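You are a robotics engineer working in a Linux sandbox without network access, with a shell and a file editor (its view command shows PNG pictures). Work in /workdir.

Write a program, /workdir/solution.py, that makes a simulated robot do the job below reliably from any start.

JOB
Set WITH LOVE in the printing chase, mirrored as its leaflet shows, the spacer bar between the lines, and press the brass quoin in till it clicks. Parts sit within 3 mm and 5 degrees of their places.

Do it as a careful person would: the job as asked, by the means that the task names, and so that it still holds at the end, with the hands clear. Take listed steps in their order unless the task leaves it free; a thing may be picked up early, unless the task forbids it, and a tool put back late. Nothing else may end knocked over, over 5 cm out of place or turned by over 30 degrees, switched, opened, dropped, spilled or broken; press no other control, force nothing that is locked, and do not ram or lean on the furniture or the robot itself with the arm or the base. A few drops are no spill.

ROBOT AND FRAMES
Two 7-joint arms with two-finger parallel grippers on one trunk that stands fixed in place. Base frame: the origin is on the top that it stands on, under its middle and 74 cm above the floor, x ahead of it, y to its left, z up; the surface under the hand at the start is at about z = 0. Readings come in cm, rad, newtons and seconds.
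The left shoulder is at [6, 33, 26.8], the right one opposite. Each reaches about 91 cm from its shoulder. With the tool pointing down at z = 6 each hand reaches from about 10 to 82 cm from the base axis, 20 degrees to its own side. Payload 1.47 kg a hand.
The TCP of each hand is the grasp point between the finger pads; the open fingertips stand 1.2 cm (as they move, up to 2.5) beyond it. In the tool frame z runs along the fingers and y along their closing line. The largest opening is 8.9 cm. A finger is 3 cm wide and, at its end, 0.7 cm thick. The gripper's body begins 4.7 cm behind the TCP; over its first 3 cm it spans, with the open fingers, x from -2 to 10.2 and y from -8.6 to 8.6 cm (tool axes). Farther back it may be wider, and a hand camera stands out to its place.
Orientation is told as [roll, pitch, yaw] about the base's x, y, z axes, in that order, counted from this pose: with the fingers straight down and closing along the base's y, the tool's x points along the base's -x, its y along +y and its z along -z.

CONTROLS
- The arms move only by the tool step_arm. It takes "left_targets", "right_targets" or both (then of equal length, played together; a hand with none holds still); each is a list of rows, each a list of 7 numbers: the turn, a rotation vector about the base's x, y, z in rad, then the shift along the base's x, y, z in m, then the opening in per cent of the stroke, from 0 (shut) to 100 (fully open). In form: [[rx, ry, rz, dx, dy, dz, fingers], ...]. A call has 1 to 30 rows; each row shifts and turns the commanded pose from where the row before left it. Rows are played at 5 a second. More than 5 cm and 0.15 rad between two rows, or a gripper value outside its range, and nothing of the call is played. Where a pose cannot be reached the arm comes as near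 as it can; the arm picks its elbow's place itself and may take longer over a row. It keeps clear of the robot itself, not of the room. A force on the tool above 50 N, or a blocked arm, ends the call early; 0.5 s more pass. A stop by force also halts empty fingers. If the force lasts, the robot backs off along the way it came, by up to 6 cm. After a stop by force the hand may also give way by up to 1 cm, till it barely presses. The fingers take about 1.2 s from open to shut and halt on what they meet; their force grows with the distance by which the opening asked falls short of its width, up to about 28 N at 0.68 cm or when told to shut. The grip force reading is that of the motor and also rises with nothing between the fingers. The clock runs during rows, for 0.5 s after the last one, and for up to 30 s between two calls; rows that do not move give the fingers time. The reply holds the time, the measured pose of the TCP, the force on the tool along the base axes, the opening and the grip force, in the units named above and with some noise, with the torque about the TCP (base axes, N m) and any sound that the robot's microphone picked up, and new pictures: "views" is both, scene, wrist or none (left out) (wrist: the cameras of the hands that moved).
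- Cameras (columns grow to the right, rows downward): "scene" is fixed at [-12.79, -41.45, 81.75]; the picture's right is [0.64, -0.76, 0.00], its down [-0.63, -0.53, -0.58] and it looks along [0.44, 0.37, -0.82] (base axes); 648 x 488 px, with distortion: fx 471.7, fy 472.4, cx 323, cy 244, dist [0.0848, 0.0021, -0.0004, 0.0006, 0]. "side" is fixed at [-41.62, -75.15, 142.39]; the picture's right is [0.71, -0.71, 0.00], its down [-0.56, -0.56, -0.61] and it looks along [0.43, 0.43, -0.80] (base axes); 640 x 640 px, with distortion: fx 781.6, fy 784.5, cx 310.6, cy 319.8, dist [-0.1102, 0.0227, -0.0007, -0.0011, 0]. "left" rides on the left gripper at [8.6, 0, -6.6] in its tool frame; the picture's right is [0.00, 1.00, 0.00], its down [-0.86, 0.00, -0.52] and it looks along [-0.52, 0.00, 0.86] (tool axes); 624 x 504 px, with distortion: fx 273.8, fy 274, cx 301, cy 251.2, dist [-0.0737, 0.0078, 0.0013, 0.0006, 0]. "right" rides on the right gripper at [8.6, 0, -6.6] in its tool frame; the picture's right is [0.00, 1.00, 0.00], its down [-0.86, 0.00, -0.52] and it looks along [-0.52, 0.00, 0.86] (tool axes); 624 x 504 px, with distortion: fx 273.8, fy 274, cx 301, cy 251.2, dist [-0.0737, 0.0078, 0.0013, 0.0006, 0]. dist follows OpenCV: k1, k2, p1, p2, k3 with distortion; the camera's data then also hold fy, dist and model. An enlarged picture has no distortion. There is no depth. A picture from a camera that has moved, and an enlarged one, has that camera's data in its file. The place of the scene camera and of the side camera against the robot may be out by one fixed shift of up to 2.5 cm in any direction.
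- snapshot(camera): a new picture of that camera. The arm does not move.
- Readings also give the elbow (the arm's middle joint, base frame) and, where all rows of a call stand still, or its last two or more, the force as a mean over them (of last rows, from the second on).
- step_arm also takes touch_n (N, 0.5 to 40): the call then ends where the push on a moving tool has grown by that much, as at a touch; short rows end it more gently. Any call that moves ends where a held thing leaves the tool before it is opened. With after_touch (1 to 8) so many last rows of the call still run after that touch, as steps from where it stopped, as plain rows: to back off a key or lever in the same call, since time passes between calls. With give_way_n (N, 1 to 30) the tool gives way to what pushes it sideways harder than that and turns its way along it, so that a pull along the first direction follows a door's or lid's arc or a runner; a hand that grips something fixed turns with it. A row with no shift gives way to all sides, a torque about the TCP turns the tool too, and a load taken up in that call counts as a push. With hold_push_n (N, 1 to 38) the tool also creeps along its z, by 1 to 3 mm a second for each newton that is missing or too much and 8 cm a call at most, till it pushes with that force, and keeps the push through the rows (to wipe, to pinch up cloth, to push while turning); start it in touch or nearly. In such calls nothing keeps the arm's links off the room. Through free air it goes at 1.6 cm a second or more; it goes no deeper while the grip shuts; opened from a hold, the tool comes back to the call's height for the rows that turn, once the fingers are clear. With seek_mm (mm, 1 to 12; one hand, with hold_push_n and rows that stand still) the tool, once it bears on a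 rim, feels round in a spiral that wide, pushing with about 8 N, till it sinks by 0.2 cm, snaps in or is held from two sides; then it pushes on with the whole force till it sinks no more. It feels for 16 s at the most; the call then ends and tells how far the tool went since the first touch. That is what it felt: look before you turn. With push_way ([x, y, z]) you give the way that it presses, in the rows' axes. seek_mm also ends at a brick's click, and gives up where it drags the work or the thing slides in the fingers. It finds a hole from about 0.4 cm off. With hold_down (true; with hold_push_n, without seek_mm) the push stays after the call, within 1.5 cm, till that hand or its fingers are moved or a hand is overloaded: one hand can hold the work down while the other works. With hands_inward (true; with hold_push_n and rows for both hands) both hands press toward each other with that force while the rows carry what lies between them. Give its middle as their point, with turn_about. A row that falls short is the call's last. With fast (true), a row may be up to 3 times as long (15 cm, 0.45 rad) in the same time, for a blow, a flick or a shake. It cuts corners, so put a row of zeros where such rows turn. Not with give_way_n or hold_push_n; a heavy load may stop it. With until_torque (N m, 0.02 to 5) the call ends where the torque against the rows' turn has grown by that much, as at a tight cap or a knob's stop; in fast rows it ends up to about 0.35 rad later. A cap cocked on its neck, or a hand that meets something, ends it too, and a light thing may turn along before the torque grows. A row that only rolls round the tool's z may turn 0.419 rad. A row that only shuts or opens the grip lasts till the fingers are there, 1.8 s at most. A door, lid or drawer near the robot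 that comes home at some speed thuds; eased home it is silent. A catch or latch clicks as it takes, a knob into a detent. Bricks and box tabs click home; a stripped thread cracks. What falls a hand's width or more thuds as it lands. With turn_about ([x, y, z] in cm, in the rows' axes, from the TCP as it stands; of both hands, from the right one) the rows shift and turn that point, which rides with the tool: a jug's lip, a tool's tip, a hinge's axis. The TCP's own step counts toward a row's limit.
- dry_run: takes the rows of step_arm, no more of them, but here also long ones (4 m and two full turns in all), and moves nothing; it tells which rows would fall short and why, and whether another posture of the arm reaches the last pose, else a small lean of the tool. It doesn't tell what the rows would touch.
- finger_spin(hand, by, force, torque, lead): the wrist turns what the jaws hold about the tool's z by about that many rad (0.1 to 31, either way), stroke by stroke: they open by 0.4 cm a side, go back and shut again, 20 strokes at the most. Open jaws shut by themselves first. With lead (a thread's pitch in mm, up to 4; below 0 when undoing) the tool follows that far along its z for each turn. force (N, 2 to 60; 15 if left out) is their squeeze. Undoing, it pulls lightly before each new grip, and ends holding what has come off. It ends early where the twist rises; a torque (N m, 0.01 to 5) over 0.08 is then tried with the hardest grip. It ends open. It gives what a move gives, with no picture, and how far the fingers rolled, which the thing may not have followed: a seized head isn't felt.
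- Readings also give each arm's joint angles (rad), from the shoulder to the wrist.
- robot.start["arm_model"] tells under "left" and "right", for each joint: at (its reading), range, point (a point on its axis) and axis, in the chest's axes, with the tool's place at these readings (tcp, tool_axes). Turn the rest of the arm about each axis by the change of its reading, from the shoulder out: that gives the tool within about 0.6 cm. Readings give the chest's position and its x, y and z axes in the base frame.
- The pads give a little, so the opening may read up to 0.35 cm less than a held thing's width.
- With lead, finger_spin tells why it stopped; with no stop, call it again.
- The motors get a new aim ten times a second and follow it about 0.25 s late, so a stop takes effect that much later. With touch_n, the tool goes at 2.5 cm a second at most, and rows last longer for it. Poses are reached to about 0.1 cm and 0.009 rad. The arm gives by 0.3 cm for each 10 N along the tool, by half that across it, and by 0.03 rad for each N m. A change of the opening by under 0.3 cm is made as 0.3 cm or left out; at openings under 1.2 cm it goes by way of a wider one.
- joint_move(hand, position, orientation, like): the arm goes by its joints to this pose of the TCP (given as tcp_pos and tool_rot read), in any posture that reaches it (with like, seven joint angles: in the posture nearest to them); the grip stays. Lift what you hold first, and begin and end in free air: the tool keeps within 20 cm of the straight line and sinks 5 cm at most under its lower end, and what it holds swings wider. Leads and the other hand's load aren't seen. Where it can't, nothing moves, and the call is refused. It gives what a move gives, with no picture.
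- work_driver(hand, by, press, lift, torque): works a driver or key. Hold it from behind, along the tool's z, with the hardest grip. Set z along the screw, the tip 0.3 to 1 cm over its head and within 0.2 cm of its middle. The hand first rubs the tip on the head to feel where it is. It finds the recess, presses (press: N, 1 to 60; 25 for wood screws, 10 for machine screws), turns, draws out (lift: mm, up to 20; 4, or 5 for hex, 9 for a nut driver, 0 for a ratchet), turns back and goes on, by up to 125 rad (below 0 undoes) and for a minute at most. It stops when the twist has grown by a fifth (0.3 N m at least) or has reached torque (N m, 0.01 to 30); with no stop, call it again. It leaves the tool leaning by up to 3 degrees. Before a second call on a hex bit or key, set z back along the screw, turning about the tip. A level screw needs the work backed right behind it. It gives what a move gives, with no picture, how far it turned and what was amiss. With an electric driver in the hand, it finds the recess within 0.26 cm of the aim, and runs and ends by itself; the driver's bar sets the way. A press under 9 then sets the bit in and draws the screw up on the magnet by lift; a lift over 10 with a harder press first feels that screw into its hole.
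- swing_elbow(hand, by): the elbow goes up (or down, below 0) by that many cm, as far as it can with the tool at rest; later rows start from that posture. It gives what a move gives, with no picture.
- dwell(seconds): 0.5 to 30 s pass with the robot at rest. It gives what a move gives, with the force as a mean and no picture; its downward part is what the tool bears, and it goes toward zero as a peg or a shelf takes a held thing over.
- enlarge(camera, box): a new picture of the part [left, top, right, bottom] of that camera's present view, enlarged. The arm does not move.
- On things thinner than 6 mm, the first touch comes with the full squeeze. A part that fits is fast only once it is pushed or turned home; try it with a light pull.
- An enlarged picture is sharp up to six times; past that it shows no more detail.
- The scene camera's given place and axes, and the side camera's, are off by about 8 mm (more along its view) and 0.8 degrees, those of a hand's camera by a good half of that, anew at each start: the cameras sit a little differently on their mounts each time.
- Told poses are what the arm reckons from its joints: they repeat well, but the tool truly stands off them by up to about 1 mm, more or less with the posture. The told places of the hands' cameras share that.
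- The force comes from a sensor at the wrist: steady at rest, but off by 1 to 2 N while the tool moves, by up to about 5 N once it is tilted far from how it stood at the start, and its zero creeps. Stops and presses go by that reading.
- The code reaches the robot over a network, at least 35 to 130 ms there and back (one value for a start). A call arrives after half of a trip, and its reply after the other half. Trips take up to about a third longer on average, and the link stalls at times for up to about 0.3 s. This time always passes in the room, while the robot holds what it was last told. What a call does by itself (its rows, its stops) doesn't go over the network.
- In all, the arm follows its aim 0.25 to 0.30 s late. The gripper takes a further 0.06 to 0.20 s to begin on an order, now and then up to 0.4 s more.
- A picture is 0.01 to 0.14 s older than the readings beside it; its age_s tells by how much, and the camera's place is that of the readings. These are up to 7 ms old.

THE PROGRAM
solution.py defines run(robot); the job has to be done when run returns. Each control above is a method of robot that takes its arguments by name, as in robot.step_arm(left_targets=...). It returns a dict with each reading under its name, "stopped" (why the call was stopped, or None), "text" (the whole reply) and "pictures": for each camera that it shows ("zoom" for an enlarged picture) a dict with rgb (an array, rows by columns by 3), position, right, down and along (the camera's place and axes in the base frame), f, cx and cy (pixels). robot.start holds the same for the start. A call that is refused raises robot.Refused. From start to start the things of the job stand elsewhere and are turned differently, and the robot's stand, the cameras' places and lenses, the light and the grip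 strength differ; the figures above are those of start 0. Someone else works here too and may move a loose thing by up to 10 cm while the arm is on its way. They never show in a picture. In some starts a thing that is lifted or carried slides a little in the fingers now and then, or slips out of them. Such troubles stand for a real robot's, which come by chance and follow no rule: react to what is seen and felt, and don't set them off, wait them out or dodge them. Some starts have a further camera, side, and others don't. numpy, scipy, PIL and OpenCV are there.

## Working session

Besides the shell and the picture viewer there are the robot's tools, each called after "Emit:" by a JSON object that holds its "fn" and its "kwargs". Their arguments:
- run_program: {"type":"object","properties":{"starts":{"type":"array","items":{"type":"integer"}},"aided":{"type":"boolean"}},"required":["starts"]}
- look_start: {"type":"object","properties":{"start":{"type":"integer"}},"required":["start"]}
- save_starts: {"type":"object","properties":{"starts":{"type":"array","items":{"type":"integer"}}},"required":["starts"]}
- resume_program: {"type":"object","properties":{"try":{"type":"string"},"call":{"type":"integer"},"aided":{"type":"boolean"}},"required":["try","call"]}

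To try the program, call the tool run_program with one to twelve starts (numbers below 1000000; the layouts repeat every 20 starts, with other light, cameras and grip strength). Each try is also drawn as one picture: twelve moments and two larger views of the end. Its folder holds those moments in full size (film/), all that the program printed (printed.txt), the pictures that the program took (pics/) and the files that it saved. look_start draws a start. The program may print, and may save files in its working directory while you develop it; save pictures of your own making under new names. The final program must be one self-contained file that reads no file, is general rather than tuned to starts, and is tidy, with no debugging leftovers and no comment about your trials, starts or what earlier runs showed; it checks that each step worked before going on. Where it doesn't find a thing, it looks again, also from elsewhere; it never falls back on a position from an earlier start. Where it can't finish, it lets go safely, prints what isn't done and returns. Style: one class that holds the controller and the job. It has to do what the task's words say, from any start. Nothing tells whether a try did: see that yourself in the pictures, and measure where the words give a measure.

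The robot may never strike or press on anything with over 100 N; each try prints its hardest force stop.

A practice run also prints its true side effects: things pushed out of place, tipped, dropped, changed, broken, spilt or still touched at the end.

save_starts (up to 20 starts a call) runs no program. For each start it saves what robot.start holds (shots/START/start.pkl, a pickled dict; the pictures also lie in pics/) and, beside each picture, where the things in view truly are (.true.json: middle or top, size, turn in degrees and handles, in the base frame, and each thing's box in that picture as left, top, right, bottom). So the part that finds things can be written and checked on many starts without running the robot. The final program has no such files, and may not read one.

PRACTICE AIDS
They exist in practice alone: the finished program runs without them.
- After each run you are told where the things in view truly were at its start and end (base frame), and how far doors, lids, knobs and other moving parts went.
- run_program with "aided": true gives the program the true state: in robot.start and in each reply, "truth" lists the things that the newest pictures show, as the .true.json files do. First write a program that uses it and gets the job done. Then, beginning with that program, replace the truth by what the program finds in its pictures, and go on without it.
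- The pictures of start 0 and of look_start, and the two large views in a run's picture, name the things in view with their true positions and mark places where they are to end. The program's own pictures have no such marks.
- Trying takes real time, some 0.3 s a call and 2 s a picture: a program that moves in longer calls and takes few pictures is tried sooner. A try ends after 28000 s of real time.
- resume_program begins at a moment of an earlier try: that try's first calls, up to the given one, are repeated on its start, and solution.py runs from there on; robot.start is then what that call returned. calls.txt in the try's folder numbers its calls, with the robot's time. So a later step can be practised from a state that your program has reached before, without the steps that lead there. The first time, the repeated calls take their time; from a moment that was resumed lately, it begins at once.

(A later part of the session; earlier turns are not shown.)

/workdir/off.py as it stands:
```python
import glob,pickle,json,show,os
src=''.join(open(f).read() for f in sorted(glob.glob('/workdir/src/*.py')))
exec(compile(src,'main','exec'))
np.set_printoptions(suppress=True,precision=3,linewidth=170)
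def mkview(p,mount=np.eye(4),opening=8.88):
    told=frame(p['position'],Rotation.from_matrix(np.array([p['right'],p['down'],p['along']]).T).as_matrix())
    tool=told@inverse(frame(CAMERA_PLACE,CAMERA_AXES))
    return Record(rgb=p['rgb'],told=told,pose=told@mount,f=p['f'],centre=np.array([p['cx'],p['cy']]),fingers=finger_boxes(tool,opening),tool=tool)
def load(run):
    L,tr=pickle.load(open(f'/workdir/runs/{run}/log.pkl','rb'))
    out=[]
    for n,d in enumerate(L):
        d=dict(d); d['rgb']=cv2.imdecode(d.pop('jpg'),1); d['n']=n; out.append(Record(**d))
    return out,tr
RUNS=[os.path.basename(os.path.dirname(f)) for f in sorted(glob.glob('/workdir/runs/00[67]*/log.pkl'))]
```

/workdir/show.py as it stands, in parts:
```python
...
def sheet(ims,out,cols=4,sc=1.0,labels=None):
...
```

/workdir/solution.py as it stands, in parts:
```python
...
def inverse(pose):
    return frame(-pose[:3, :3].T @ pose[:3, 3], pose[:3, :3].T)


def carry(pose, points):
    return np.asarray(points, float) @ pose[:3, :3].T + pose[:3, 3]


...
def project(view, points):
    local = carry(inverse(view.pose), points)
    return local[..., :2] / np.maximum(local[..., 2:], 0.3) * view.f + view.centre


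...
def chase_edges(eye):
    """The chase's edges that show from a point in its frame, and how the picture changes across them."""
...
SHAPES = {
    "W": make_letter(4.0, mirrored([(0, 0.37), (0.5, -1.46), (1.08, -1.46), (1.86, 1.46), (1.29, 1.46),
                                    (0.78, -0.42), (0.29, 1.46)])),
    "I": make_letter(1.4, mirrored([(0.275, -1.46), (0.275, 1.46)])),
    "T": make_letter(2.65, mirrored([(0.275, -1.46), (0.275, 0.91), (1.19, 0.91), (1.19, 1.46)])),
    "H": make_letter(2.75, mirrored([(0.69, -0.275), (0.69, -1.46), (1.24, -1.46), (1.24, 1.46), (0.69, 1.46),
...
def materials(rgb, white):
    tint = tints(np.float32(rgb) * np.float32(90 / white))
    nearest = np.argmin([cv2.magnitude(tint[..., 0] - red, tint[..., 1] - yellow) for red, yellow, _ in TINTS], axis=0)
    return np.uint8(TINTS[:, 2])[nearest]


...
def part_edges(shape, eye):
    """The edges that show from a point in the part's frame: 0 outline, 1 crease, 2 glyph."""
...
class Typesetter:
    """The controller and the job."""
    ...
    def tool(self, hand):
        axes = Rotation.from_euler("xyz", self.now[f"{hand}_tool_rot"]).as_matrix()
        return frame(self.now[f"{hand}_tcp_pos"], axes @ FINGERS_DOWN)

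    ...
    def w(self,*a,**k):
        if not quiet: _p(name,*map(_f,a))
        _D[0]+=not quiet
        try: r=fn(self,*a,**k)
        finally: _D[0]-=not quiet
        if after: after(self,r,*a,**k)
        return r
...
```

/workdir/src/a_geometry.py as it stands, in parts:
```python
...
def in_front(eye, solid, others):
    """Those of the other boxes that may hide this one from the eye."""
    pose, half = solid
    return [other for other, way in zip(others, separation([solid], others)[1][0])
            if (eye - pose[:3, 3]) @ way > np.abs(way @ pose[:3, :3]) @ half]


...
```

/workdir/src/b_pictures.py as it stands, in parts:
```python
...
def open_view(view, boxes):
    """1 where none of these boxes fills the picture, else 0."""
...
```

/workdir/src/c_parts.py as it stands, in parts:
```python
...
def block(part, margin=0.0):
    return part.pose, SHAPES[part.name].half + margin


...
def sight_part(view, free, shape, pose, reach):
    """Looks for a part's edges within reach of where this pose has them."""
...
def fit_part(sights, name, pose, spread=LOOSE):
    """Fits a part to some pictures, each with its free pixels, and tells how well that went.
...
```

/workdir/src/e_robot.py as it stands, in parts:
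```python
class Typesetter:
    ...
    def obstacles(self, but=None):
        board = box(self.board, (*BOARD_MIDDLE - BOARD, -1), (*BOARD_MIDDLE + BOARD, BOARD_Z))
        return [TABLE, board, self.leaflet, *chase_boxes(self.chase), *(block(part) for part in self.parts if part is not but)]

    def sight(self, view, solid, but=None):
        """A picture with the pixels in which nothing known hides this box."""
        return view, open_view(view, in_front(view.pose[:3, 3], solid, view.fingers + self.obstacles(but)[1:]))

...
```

```bash
cd /workdir; cat $(ls -d runs/* | tail -1)/printed.txt | cut -c1-220 | grep -v '^ *$'
```

```text
   0.0  park right
   8.8  park left
  19.6  calibrate left
  53.5  survey [23.01  6.93  0.  ] 35 24
  58.8   note #12 <T [ 19.98 -12.58   1.86] yaw -85.8 tilt 0.7> share 1.00
  58.8   note #13 <I [36.53 -9.7   1.76] yaw 101.6 tilt 0.5> share 1.00
  58.8   note #14 <E [39.92 13.84  1.55] yaw -105.7 tilt 14.4> share 0.84
  58.8   note #15 <O [15.8  17.51  2.  ] yaw 139.7 tilt 0.3> share 1.00
  58.8   note #16 <quoin [35.28 25.43  0.98] yaw 0.5 tilt 1.5> share 1.00
  58.8   note #17 <W [25.99 26.99  1.87] yaw -51.7 tilt 0.7> share 1.00
  58.8  survey [23.01 32.93  0.  ] 35 24
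  70.1   note #22 <Y [19.97 32.05  1.76] yaw -89.0 tilt 0.9> share 1.00
  70.1   note #23 <H [29.14 35.7   1.89] yaw -135.6 tilt 4.2> share 1.00
  70.1  calibrate right
  70.1   park left
 105.5  survey [22.89 -6.99  0.  ] 35 24
 108.5   note #34 <spacer [ 35.09 -19.12   1.04] yaw 89.5 tilt 1.9> share 1.00
 108.5   note #35 <U [ 19.94 -19.34   1.84] yaw -87.7 tilt 1.0> share 1.00
 108.5   note #36 <V [ 26.83 -26.14   2.04] yaw 98.9 tilt 2.0> share 1.00
 108.5   note #37 <L [ 17.75 -28.4    1.97] yaw -21.7 tilt 1.4> share 1.00
 108.5  survey [ 22.93 -26.99   0.  ] 35 24
 116.0  advance W
 116.0   park right
 122.6   plan <W [25.98 26.94  1.88] yaw -51.4 tilt 0.9> (left, <aim3 open 4.8 gap 0.80 grip [0.   0.   2.55]>, [27.34 -1.19  2.45] yaw -89.9 tilt 0.0)
 131.4   move True None miss [-0.06  0.09 -0.01  0.03  0.1   0.44] F [-0.3, 0.2, -0.1] open 4.85 
 136.0   held #48 True (np.False_, array([0., 0., 0., 0., 0., 0.])) open 3.19
 136.0   set_in left [0. 0. 0.] yaw 0.0 tilt 0.0
 140.2    held #49 True (np.True_, array([-0.15, -0.  , -0.01, -0.07, -0.62, -0.16])) open 3.19
 140.2    chase #50 True [24.99  2.91  0.02] yaw -89.9 tilt 0.1
 145.6    move False stopped in row 9 (left hand): the force on the tool changed by as much as was asked; the commanded pose now lies on the row's line, as far along as the tool got miss [-0.06  0.09  0.06 -0.14 -0.13  0
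 146.8    move True None miss [-0.01  0.08 -0.04 -0.02 -0.02 -0.14] F [-1.3, 0.3, 0.2] open 3.19 
 147.9    move True None miss [-0.01  0.07  0.06  0.03 -0.13 -0.03] F [-1.6, 0.7, 2.6] open 3.19 
 147.9    let_go left
 152.5     chase #51 True [24.97  2.95  0.01] yaw -90.0 tilt 0.4
 152.5     recheck #52 W off [-0.01  0.02  0.22  0.31 -1.17  0.02]
 152.5   -> True
 152.5  advance W
 152.5   plan <W [27.45 -1.26  2.65] yaw -89.9 tilt 0.9> (left, <aim3 open 4.8 gap 0.52 grip [0.   0.   2.55]>, [27.44 -1.27  2.43] yaw -90.0 tilt 0.4)
 155.6   recheck #54 W off [ 0.01  0.02  0.22  0.37 -1.12  0.  ]
 159.5   move True None miss [-0.02  0.   -0.1   0.19  0.18 -0.08] F [-0.3, 0.0, -0.1] open 4.85 
 164.1   held #56 True (np.True_, array([-0.06, -0.03, -0.02,  0.07, -0.83,  0.05])) open 3.19
 164.1   set_in left [0. 0. 0.] yaw 0.0 tilt 0.0
 166.8    held #57 True (np.True_, array([ 0.01,  0.02, -0.02,  0.01, -0.04,  0.01])) open 3.19
 166.8    chase #58 True [24.99  2.92  0.04] yaw -89.9 tilt 0.2
 171.6    move False stopped in row 9 (left hand): the force on the tool changed by as much as was asked; the commanded pose now lies on the row's line, as far along as the tool got miss [ 0.03 -0.03  0.08  0.07 -0.05 -0
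 172.8    move True None miss [-0.01  0.02 -0.03  0.07 -0.05 -0.15] F [-0.5, 0.0, -0.1] open 3.19 
 173.8    move True None miss [-0.01  0.02  0.06  0.07 -0.11 -0.15] F [-1.2, 1.0, 2.7] open 3.19 
 173.8    let_go left
 178.2     chase #59 True [24.98  2.96  0.03] yaw -90.0 tilt 0.4
 178.2     recheck #60 W off [ 0.04  0.    0.22  0.23 -1.23  0.02]
 178.2   -> True
 178.2  advance I
 178.2   park left
 185.2   plan <I [36.35 -9.53  1.88] yaw 102.0 tilt 0.3> (right, <aim3 open 4.8 gap 0.80 grip [ 1.05 -0.    2.55]>, [27.45  1.45  2.46] yaw 90.0 tilt 0.4)
 194.8   move True None miss [-0.1  -0.03  0.05 -0.2  -0.11  0.3 ] F [-0.1, 0.0, 0.5] open 4.81 
 199.4   held #64 True (np.True_, array([ 0.01, -0.  ,  0.14,  0.26, -0.03,  0.21])) open 3.19
 199.4   set_in right [0. 0. 0.] yaw 180.0 tilt 0.0
 202.6    held #65 True (np.True_, array([-0.06, -0.01, -0.04,  0.07, -1.46,  0.13])) open 3.19
 202.6    chase #66 True [24.86  3.04 -0.03] yaw -89.9 tilt 0.2
 207.2    move True None miss [-0.11  0.01  0.13 -0.39 -0.19  0.07] F [-0.5, -0.5, 3.4] open 3.19 
 208.4    move True None miss [-0.11  0.12  0.15  0.01 -0.07 -0.04] F [-1.5, 3.3, 2.1] open 3.19 
 209.4    move True None miss [-0.1   0.14  0.23 -0.22 -0.19 -0.05] F [-0.7, 0.8, 4.9] open 3.19 
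 209.4    let_go right
 214.2     chase #67 True [24.84  3.03 -0.05] yaw -89.9 tilt 0.2
 214.2     recheck #68 W off [-0.15  0.02  0.27  0.34  1.05  0.03]
 214.2     recheck #69 I off [-0.27 -0.1   0.43  0.2  -0.9   0.17]
 214.2   -> True
 214.2  advance I
 214.2   plan <I [27.21  1.82  2.83] yaw 90.3 tilt 1.0> (right, <aim3 open 4.8 gap 0.68 grip [ 1.05 -0.    2.55]>, [27.31  1.55  2.4 ] yaw 90.1 tilt 0.2)
 217.5   recheck #71 W off [-0.18  0.05  0.27  0.32  1.1   0.1 ]
 217.5   recheck #72 I off [-0.39 -0.07  0.55  0.5  -1.52  0.41]
 221.8   move True None miss [-0.12 -0.05 -0.05 -0.24  0.27  0.2 ] F [0.0, -0.1, 0.2] open 4.85 
 226.4   held #74 True (np.True_, array([ 0.03, -0.03,  0.23, -0.03, -1.28,  0.02])) open 3.19
 226.4   set_in right [0. 0. 0.] yaw 180.0 tilt 0.0
 228.6    held #75 True (np.True_, array([ 0.07, -0.01,  0.04, -0.01,  0.96,  0.07])) open 3.19
 228.6    chase #76 True [24.84  3.03 -0.03] yaw -89.9 tilt 0.2
 233.1    move False stopped in row 9 (right hand): the force on the tool changed by as much as was asked; the commanded pose now lies on the row's line, as far along as the tool got miss [-0.08 -0.    0.16 -0.08 -0.03  
 234.3    move True None miss [-0.08  0.13 -0.01 -0.02  0.03  0.03] F [-0.7, 2.3, 0.4] open 3.19 
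 235.3    move True None miss [-0.01  0.15  0.05 -0.02  0.03  0.03] F [-0.8, 2.0, 1.4] open 3.19 
 235.3    let_go right
 239.7     chase #77 True [24.85  3.02 -0.04] yaw -89.9 tilt 0.2
 239.7     recheck #78 W off [-0.15  0.01  0.28  0.33  1.16  0.04]
 239.7     recheck #79 I off [-0.17 -0.01  0.32  0.72 -0.59  0.4 ]
 239.7   -> True
 239.7  advance I
 239.7   plan <I [27.31  1.72  2.73] yaw 90.5 tilt 0.9> (right, <aim3 open 4.8 gap 0.64 grip [ 1.05 -0.    2.55]>, [27.32  1.54  2.4 ] yaw 90.1 tilt 0.2)
 243.2   recheck #81 W off [-0.15  0.02  0.27  0.33  1.07  0.05]
 243.2   recheck #82 I off [-0.18 -0.    0.32  0.41 -0.6   0.08]
 247.3   move True None miss [-0.03  0.   -0.08 -0.03  0.22  0.12] F [0.2, -0.1, 0.5] open 4.85 
 252.1   held #84 True (np.True_, array([ 0.63, -0.02, -0.15,  0.04, 10.65,  0.04])) open 3.19
 252.1   set_in right [0. 0. 0.] yaw 180.0 tilt 0.0
 254.5    held #85 True (np.True_, array([-0.08,  0.02,  0.07,  0.02, -1.58,  0.04])) open 3.19
 254.5    chase #86 True [24.9   3.08 -0.01] yaw -89.9 tilt 0.3
 259.1    move True None miss [-0.   -0.03 -0.03  0.06 -0.18  0.07] F [-0.6, -0.1, 1.2] open 3.19 
 260.3    move True None miss [-0.01  0.1  -0.02  0.23 -0.18  0.07] F [-0.8, 2.5, 0.0] open 3.19 
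 261.3    move True None miss [ 0.01  0.09 -0.01  0.35 -0.18  0.07] F [-0.5, 2.7, -0.1] open 3.19 
 261.3    let_go right
 265.7     chase #87 True [24.85  3.05 -0.04] yaw -89.9 tilt 0.2
 265.7     recheck #88 W off [-0.18  0.02  0.26  0.36  0.94  0.03]
 265.7     recheck #89 I off [-0.14  0.02  0.31  0.44 -3.6   0.2 ]
 265.7   -> True
 265.7  advance I
 265.7   plan <I [27.34  1.7   2.72] yaw 90.3 tilt 3.8> (right, <aim3 open 4.8 gap 0.48 grip [ 1.05 -0.    2.55]>, [27.32  1.56  2.4 ] yaw 90.1 tilt 0.2)
 269.0   recheck #91 W off [-0.15  0.04  0.24  0.44  1.06  0.07]
 269.0   recheck #92 I off [-0.14  0.03  0.29  0.36 -1.55  0.28]
 273.1   move True None miss [ 0.01 -0.01 -0.09 -0.2   0.06  0.  ] F [-0.1, -0.3, 0.5] open 4.77 
 277.7   held #94 True (np.True_, array([ 0.04, -0.01, -0.  , -0.06,  0.21, -0.02])) open 3.19
 277.7   set_in right [0. 0. 0.] yaw 180.0 tilt 0.0
 280.0    held #95 True (np.True_, array([ 0.07,  0.  ,  0.03, -0.07,  0.25,  0.01])) open 3.19
 280.0    chase #96 True [24.86  3.04 -0.02] yaw -89.9 tilt 0.2
 284.5    move False stopped in row 9 (right hand): the force on the tool changed by as much as was asked; the commanded pose now lies on the row's line, as far along as the tool got miss [-0.04  0.02  0.07 -0.26  0.13  
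 285.7    move True None miss [ 0.01  0.07 -0.05 -0.26  0.13 -0.01] F [-0.2, 0.4, 0.4] open 3.19 
 286.7    move True None miss [ 0.    0.06  0.05 -0.14  0.02  0.1 ] F [-0.2, 2.5, 2.2] open 3.19 
 286.7    let_go right
 291.2     chase #97 True [24.86  3.   -0.06] yaw -89.9 tilt 0.2
 291.2     recheck #98 W off [-0.16  0.    0.27  0.31  1.15  0.04]
 291.2     recheck #99 I off [-0.17 -0.    0.32  0.77 -0.58  0.26]
 291.2   -> True
 291.2  advance I
 291.2   plan <I [27.33  1.68  2.7 ] yaw 90.4 tilt 1.0> (right, <aim3 open 4.8 gap 0.64 grip [ 1.05 -0.    2.55]>, [27.33  1.51  2.38] yaw 90.1 tilt 0.2)
 294.9   recheck #101 W off [-0.18  0.01  0.29  0.4   1.12  0.04]
 294.9   recheck #102 I off [-0.22  0.    0.37  0.85 -0.66  0.35]
 298.8   move True None miss [-0.03  0.03 -0.07 -0.11  0.13  0.27] F [0.3, -0.1, 0.3] open 4.85 
 303.4   held #104 True (np.True_, array([ 0.19, -0.03,  0.11, -0.17,  0.23, -0.07])) open 3.19
 303.4   set_in right [0. 0. 0.] yaw 180.0 tilt 0.0
 305.5    held #105 True (np.True_, array([ 0.54, -0.  , -0.37, -0.06, 15.01, -0.08])) open 3.19
 305.5    chase #106 True [24.86  3.02  0.  ] yaw -89.9 tilt 0.2
 305.5   -> False
 305.5   set_aside right
 309.5    held #107 True (np.True_, array([-0.08,  0.04,  0.11, -0.25, -5.32, -0.01])) open 3.19
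 312.1    move True None miss [ 0.01 -0.01 -0.04 -0.23  0.01  0.03] F [0.1, -0.3, 0.2] open 3.19 
 313.6    move False stopped in row 5 (right hand): the force on the tool changed by as much as was asked; the commanded pose now lies on the row's line, as far along as the tool got miss [-0.04  0.04  0.32 -0.23  0.01  
 313.6    let_go right
 318.1  advance I
 318.1   plan <I [ 27.81 -16.91   1.95] yaw 87.0 tilt 1.1> (right, <aim3 open 4.8 gap 0.80 grip [ 1.05 -0.    2.55]>, [27.33  1.53  2.44] yaw 90.1 tilt 0.2)
 325.3   move True None miss [ 0.   -0.04 -0.08 -0.21  0.02 -0.11] F [0.0, -0.2, 0.3] open 4.85 
 329.9   held #113 True (np.True_, array([ 0.07, -0.01,  0.03, -0.1 ,  0.2 , -0.07])) open 3.19
 329.9   set_in right [0. 0. 0.] yaw 180.0 tilt 0.0
 333.2    held #114 True (np.True_, array([-0.01, -0.01,  0.01, -0.  , -0.62, -0.02])) open 3.19
 333.2    chase #115 True [24.85  3.03 -0.01] yaw -89.9 tilt 0.3
 337.7    move False stopped in row 9 (right hand): the force on the tool changed by as much as was asked; the commanded pose now lies on the row's line, as far along as the tool got miss [ 0.06 -0.01  0.04  0.04 -0.14 -
 338.9    move True None miss [ 0.01  0.01 -0.03  0.04 -0.03 -0.02] F [-0.2, 0.5, 0.5] open 3.19 
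 339.9    move True None miss [ 0.02  0.02  0.06 -0.07 -0.14 -0.02] F [-0.3, -0.2, 2.9] open 3.19 
 339.9    let_go right
 344.3     chase #116 True [24.85  3.04 -0.05] yaw -89.9 tilt 0.2
 344.3     recheck #117 W off [-0.16 -0.03  0.28  0.32  1.16 -0.11]
 344.3     recheck #118 I off [-0.16  0.    0.3   0.46 -0.39  0.  ]
 344.3   -> True
 344.3  advance I
 344.3   plan <I [27.32  1.71  2.69] yaw 90.1 tilt 0.6> (right, <aim3 open 4.8 gap 0.62 grip [ 1.05 -0.    2.55]>, [27.32  1.56  2.39] yaw 90.1 tilt 0.2)
 347.7   recheck #120 W off [-0.14 -0.04  0.28  0.39  1.15 -0.01]
 347.7   recheck #121 I off [-0.16 -0.    0.31  0.25 -0.55 -0.18]
 351.8   move True None miss [ 0.02 -0.04 -0.03 -0.11  0.04 -0.02] F [-0.1, -0.3, 0.6] open 4.85 
 356.3   held #123 True (np.True_, array([ 0.11, -0.03,  0.1 , -0.04, -0.14, -0.02])) open 3.19
 356.3   set_in right [0. 0. 0.] yaw 180.0 tilt 0.0
 358.6    held #124 True (np.True_, array([-0.01,  0.02,  0.01,  0.04, -0.38,  0.06])) open 3.19
 358.6    chase #125 True [24.85  3.06 -0.02] yaw -89.9 tilt 0.2
 363.0    move False stopped in row 9 (right hand): the force on the tool changed by as much as was asked; the commanded pose now lies on the row's line, as far along as the tool got miss [-0.   -0.    0.06 -0.18  0.08 -
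 364.2    move True None miss [ 0.02  0.04 -0.02 -0.18  0.08 -0.2 ] F [-0.4, 1.5, 0.6] open 3.19 
 365.2    move True None miss [ 0.03  0.06  0.05 -0.29  0.08 -0.2 ] F [-0.1, 0.8, 2.5] open 3.19 
 365.2    let_go right
 369.7     chase #126 True [24.84  3.03 -0.05] yaw -89.9 tilt 0.2
 369.7     recheck #127 W off [-0.17 -0.05  0.3   0.28  1.21 -0.  ]
 369.7     recheck #128 I off [-0.14  0.    0.32  0.95 -0.57  0.44]
 369.7   -> True
 369.7  advance I
 369.7   plan <I [27.32  1.68  2.72] yaw 90.6 tilt 1.0> (right, <aim3 open 4.8 gap 0.65 grip [ 1.05 -0.    2.55]>, [27.31  1.54  2.4 ] yaw 90.1 tilt 0.2)
 373.3   recheck #130 W off [-0.17 -0.05  0.28  0.53  1.13  0.1 ]
 373.3   recheck #131 I off [-0.16 -0.01  0.33  0.59 -0.89  0.14]
 377.4   move True None miss [-0.01 -0.03 -0.02  0.04  0.16 -0.15] F [0.0, -0.2, 0.7] open 4.81 
 382.1   held #133 True (np.True_, array([ 0.02, -0.01,  0.14, -0.16, -0.05, -0.06])) open 3.19
 382.1   set_in right [0. 0. 0.] yaw 180.0 tilt 0.0
 384.6    held #134 True (np.True_, array([-0.03,  0.02, -0.08, -0.1 , -0.21,  0.  ])) open 3.19
 384.6    chase #135 True [24.87  3.04  0.01] yaw -89.9 tilt 0.3
 388.8    move False stopped in row 9 (right hand): the force on the tool changed by as much as was asked; the commanded pose now lies on the row's line, as far along as the tool got miss [-0.05  0.06  0.11  0.11 -0.1   
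 390.1    move True None miss [-0.01  0.08  0.01  0.22 -0.1   0.04] F [-0.6, 2.6, 1.0] open 3.19 
 391.1    move True None miss [ 0.    0.09  0.08  0.22 -0.1   0.09] F [-0.2, 2.5, 1.3] open 3.19 
 391.1    let_go right
 395.5     chase #136 True [24.85  3.03 -0.06] yaw -89.9 tilt 0.2
 395.5     recheck #137 W off [-0.17 -0.04  0.3   0.22  1.15  0.02]
 395.5     recheck #138 I off [-0.15  0.    0.33  0.66 -0.8   0.25]
 395.5   -> True
Traceback (most recent call last):
  File "solution.py", line 1528, in run
    try: _run(robot)
         ~~~~^^^^^^^
  File "solution.py", line 1469, in run
    Typesetter(robot).work()
    ~~~~~~~~~~~~~~~~~~~~~~^^
  File "solution.py", line 1463, in work
    raise RuntimeError(f"the {name} could not be set")
RuntimeError: the I could not be set
cpu 53 views 140
```

```bash
cd /workdir && wc -l src/*.py solution.py && cat >> off.py <<'E'
def draw(v,name,pose,im=None,c=(0,255,0)):
    im=v.rgb.copy() if im is None else im
    pts,_,_,k=part_edges(SHAPES[name],carry(inverse(pose),v.pose[:3,3]))
    for p in project(v,carry(pose,pts)): cv2.circle(im,tuple(np.int32(np.round(p))),1,c,-1)
    return im
def state(v):
    """a Typesetter as it stood when this view was taken"""
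    s=Typesetter.__new__(Typesetter); s.parts=[Record(name=n,pose=p,sure=u) for n,p,u in v.parts]
    s.chase,s.board,s.leaflet=v.chase,v.board,v.leaflet; s.doubts=[]; s.last_seen={}; s.held=v.held and Record(**v.held)
    if v.white is not None: v.labels=materials(v.rgb,v.white)
    return s
def shown(L,n):
    """view n with what was believed just after it"""
    v=L[n]; w=L[min(n+1,len(L)-1)]; im=v.rgb.copy()
    for name,p,u in w.parts: draw(v,name,p,im)
    if w.held and v.held: draw(v,w.held['name'],v.tool@inverse(w.held['grip']),im,(0,255,255))
    if v.by[0]=='recheck_chase':
        for p in project(v,carry(w.chase,chase_edges(carry(inverse(w.chase),v.pose[:3,3]))[0])): cv2.circle(im,tuple(np.int32(np.round(p))),1,(255,0,0),-1)
    return im
E
cat > sv.py <<'E'
import sys
exec(open('/workdir/off.py').read())
L,_=load(sys.argv[1]); N=[int(x) for x in sys.argv[2].split(',')]
sc=float(sys.argv[3]) if len(sys.argv)>3 else 1
show.sheet([shown(L,n) for n in N],'/workdir/v/s.png',min(len(N),int(3/sc)),sc,['%d %s'%(n,L[n].by[0]) for n in N])
E
python3 sv.py 008_start142 48,49,50,52,68,69,84,105,67
```

```text
   182 src/a_geometry.py
   257 src/b_pictures.py
   250 src/c_parts.py
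   164 src/d_grips.py
   616 src/e_robot.py
  1531 solution.py
  3000 total
```

View /workdir/v/s.png

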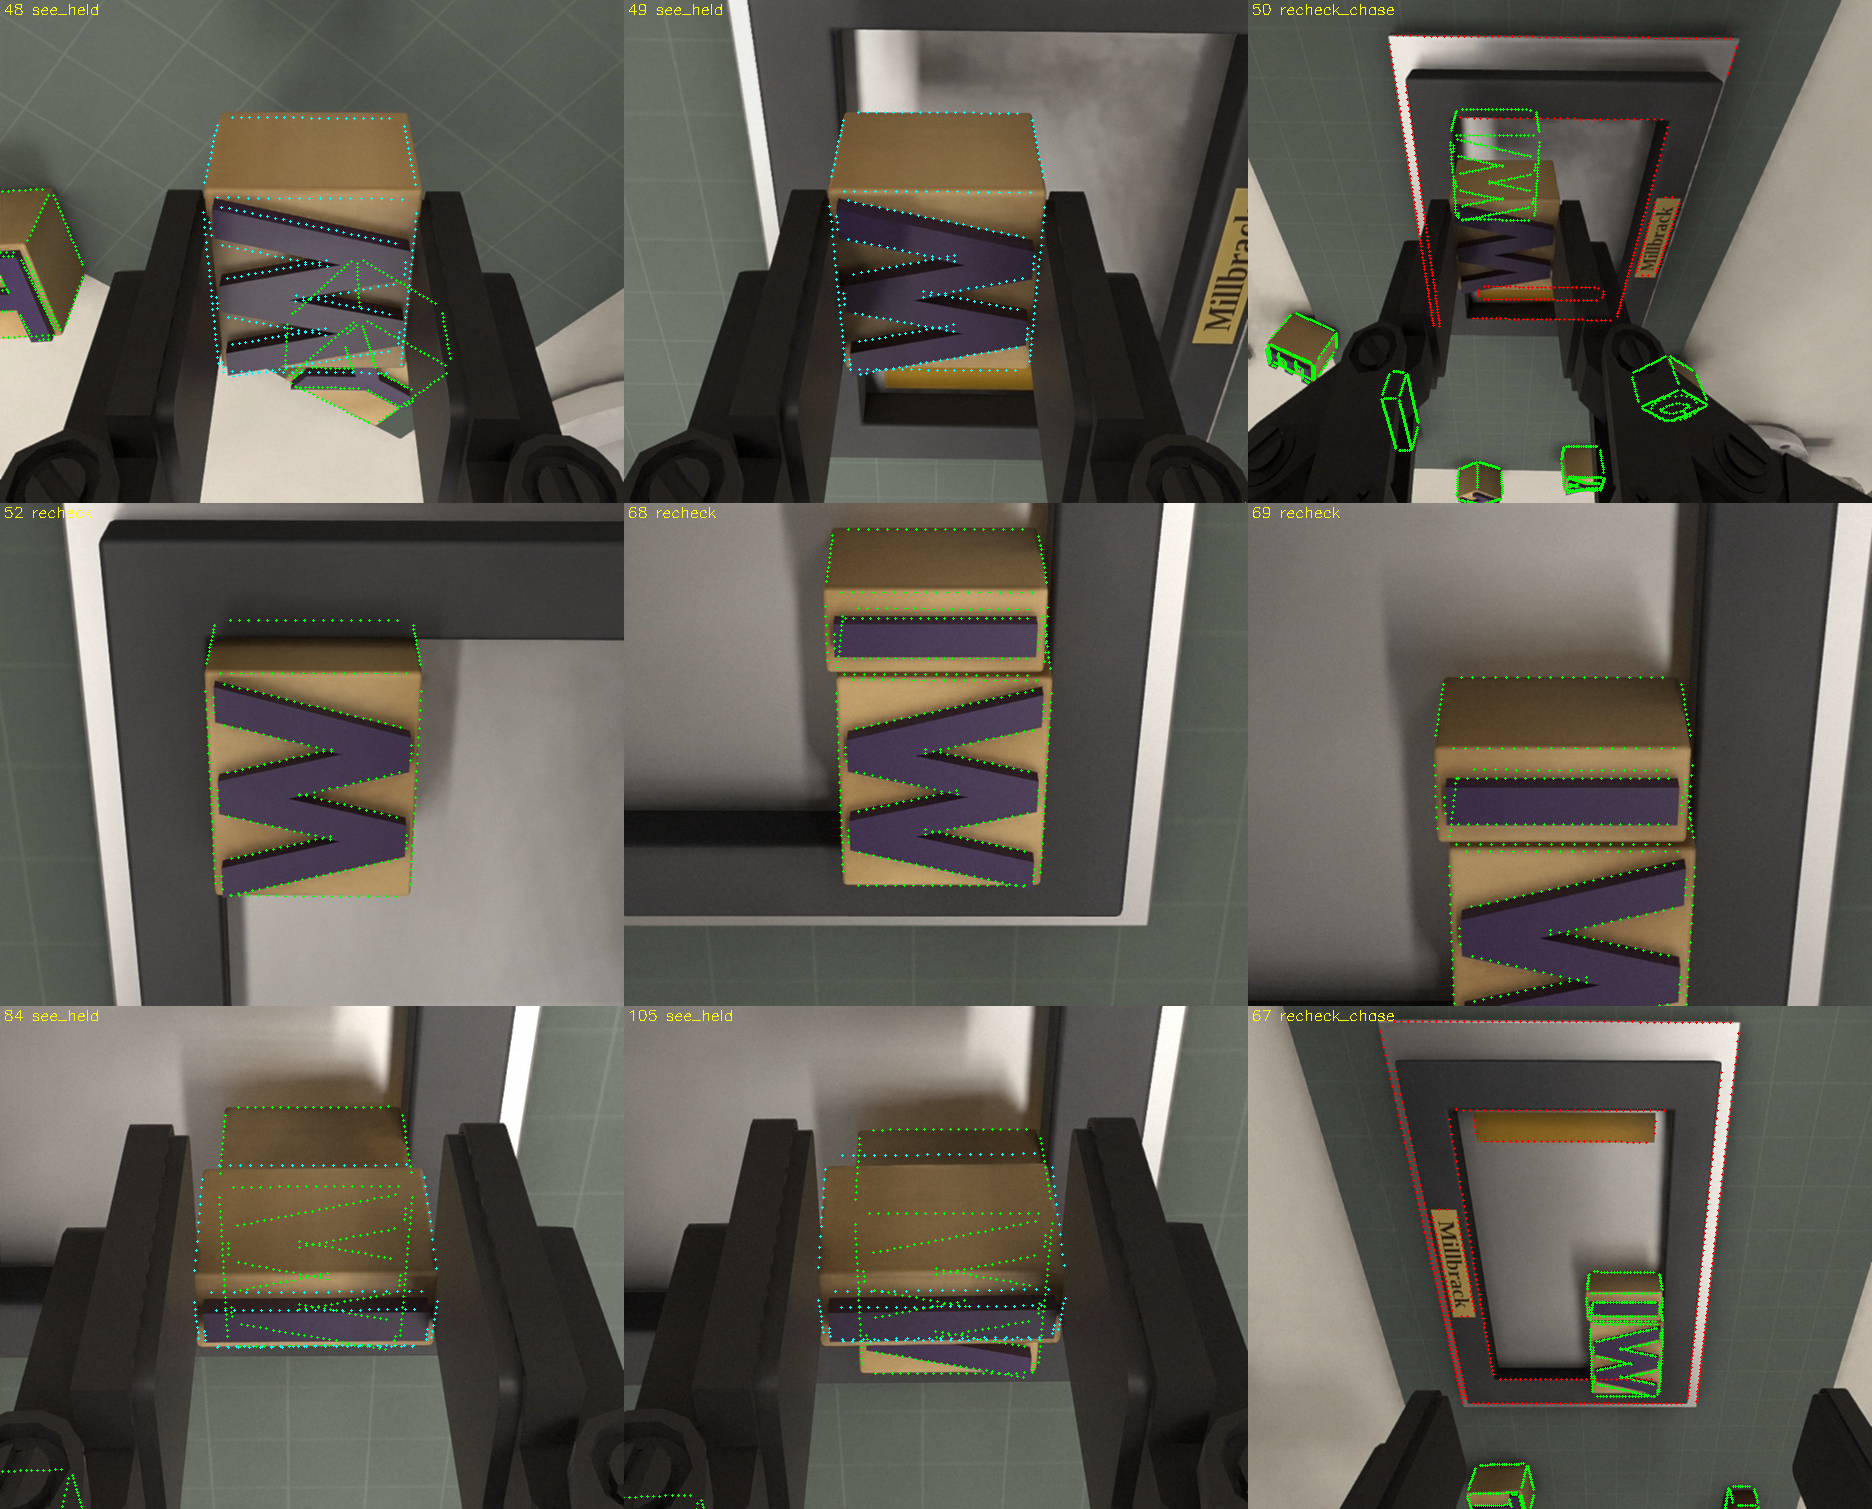

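```bash
cd /workdir && cat > t7.py <<'E'
exec(open('off.py').read())
L,_=load('008_start142')
for n,name in ((20,'W'),(46,'W'),(52,'W'),(54,'W'),(68,'W'),(62,'I'),(69,'I'),(108,'I'),(111,'I')):
    v=L[n]; s=state(v); part=[p for p in state(L[n+1]).parts if p.name==name][0]; me=[p for p in s.parts if p.name==name][0]
    sights=[s.sight(v,block(me),me)]
    f=fit_part(sights,name,part.pose); pose=f.pose
    d=np.linalg.norm(v.pose[:3,3]-pose[:3,3])
    print(n,v.by,name,'dist %.1f'%d,'px/cm %.0f'%(v.f/d),pose[:3,3],'eye',carry(inverse(pose),v.pose[:3,3]),f.found)
    sg=sight_part(*sights[0],SHAPES[name],pose,.1)
    miss=((sg[2]-project(v,carry(pose,sg[1])))*sg[3]).sum(1)*d/v.f
    P=sg[1]; h=SHAPES[name].half
    G={}
    for p,m in zip(P,miss):
        edge=tuple(int(np.sign(p[k])) if abs(p[k])>[h[0],h[1],.93][k]-.03 and (k<2 or p[2]>0 or p[2]<-1.1) else 0 for k in range(3))
        if edge[:2]==(0,0): edge='glyph top' if p[2]>1.1 else 'glyph base'
        G.setdefault(edge,[]).append(m)
    print('   ',' '.join('%s:%.3f(%d)'%(str(k).replace(' ',''),np.median(x),len(x)) for k,x in G.items()))
E
python3 t7.py
```

```text
20 ['recheck'] W dist 33.1 px/cm 47 [25.981 26.944  1.884] eye [-5.214  0.107 32.734] True
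    (0,-1,1):0.022(24) (0,1,1):0.021(24) (-1,0,-1):0.003(19) (1,0,1):0.004(19) (-1,-1,0):-0.003(11) (-1,1,0):-0.002(11) glyphbase:-0.009(68) glyphtop:-0.010(83)
46 ['recheck'] W dist 17.2 px/cm 77 [26.063 26.914  1.92 ] eye [ 8.916  0.078 14.744] False
    (-1,0,1):0.002(16) glyphtop:-0.010(1)
52 ['recheck'] W dist 18.6 px/cm 62 [27.454 -1.266  2.654] eye [ 8.954 -0.019 16.248] True
    (0,-1,1):0.004(24) (0,1,1):0.003(24) (-1,0,1):-0.008(17) (1,0,1):0.028(19) (1,-1,0):-0.002(6) (1,1,0):-0.004(6) glyphtop:0.000(82) glyphbase:-0.007(39)
54 ['recheck'] W dist 17.4 px/cm 62 [27.458 -1.28   2.653] eye [ 9.04  -0.02  14.843] True
    (0,-1,1):0.001(24) (0,1,1):0.002(24) (-1,0,1):-0.011(17) (1,0,1):0.026(19) (1,-1,0):-0.001(6) (1,1,0):-0.004(6) glyphtop:0.003(79) glyphbase:-0.001(38)
68 ['recheck'] W dist 21.3 px/cm 62 [27.337 -1.004  2.687] eye [-12.682  -0.295  17.169] True
    (0,-1,1):-0.002(24) (0,1,1):0.002(24) (1,0,1):-0.006(16) (-1,1,0):0.057(4) glyphbase:0.004(59) glyphtop:0.003(78)
62 ['recheck'] I dist 18.6 px/cm 76 [36.377 -9.426  1.953] eye [ 9.793  0.54  15.831] True
    (0,-1,1):0.000(7) (0,1,1):-0.000(7) (-1,0,1):-0.016(19) (1,0,-1):-0.002(19) (1,0,1):0.008(19) (1,-1,0):0.003(11) (1,1,0):0.003(11) glyphbase:-0.002(23) glyphtop:0.024(29)
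69 ['recheck'] I dist 19.6 px/cm 77 [27.215  1.863  2.914] eye [ 9.132  0.105 17.368] True
    (0,-1,1):-0.019(7) (0,1,1):-0.007(7) (1,0,-1):0.001(19) (1,0,1):0.006(19) (1,-1,0):0.077(7) (1,1,0):0.000(11) glyphbase:0.000(23) glyphtop:0.006(29)
108 ['recheck'] I dist 19.5 px/cm 75 [ 27.805 -16.91    1.95 ] eye [11.497  0.849 15.728] True
    (0,-1,1):0.002(7) (0,1,1):-0.002(7) (-1,0,1):-0.022(19) (1,0,-1):-0.003(19) (1,0,1):0.011(19) (1,-1,0):0.001(11) (1,1,0):-0.000(11) glyphbase:-0.004(23) glyphtop:0.024(29)
111 ['recheck'] I dist 18.7 px/cm 76 [ 27.811 -16.971   1.952] eye [10.021  0.34  15.747] True
    (0,-1,1):0.001(7) (0,1,1):0.001(7) (-1,0,1):-0.016(19) (1,0,-1):-0.001(19) (1,0,1):0.012(19) (1,-1,0):0.001(11) (1,1,0):0.002(11) glyphbase:-0.005(23) glyphtop:0.025(29)
```

```bash
cd /workdir && cat > t8.py <<'E'
exec(open('off.py').read())
L,_=load('008_start142')
v=L[46]; s=state(v); me=[p for p in s.parts if p.name=='W'][0]
O=v.fingers+s.obstacles(me)[1:]
for k,o in enumerate(O):
    if in_front(v.pose[:3,3],block(me),[o]): print(k,o[0][:3,3],o[1],1-open_view(v,[o]).mean())
sg=s.sight(v,block(me),me); print(sg[1].mean())
print(vars(fit_part([sg],'W',me.pose)))
lab=np.array([(0,0,0),(200,160,100),(120,0,200),(160,60,40),(255,255,0)],np.uint8)
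v2=L[48]; state(v2)
show.sheet([v.rgb,lab[v.labels],np.uint8(sg[1]*255),v2.rgb,lab[v2.labels]],'v/s.png',3)
E
python3 t8.py
```

```text
0 [28.154 28.73  10.3  ] [1.55 0.35 2.15] 0.0
1 [28.369 28.899 10.701] [0.9   0.625 1.75 ] 0.0
2 [23.765 25.172 10.283] [1.55 0.35 2.15] 0.17579138
3 [23.553 24.995 10.683] [0.9   0.625 1.75 ] 0.10907632
4 [25.983 26.898 15.368] [1.7   6.725 3.041] 0.0
6 [51.582 -4.65  13.358] [21.563 15.5    0.25 ] 0.0
7 [24.874  3.017  0.95 ] [9.   6.4  0.35] 0.0
8 [19.984  3.008  1.85 ] [7.8  0.79 0.55] 0.0
9 [29.764  3.027  1.85 ] [7.8  0.79 0.55] 0.0
10 [24.86 10.03  1.85] [0.788 5.68  0.55 ] 0.0
11 [24.888 -3.995  1.85 ] [0.788 5.68  0.55 ] 0.0
12 [ 19.886 -12.469   1.931] [1.325 1.6   1.15 ] 0.0
13 [36.354 -9.532  1.876] [0.7  1.6  1.15] 0.0
14 [39.916 13.843  1.554] [1.25 1.6  1.15] 0.0
16 [35.514 25.501  0.277] [0.7  3.95 1.  ] 0.0
19 [ 34.988 -18.871   1.132] [5.4 0.8 0.7] 0.0
20 [ 19.887 -19.239   1.849] [1.425 1.6   1.15 ] 0.0
21 [ 26.792 -26.123   1.947] [1.475 1.6   1.15 ] 0.0
22 [ 17.703 -28.345   1.862] [1.15 1.6  1.15] 0.0
0.8242086
{'name': 'W', 'pose': array([[ 0.632,  0.775, -0.013, 26.063],
       [-0.775,  0.632, -0.008, 26.914],
       [ 0.002,  0.016,  1.   ,  1.92 ],
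       [ 0.   ,  0.   ,  0.   ,  1.   ]]), 'score': np.float64(0.0756), 'share': np.float64(0.025112532575219143), 'found': np.False_, 'sure': np.False_}
```

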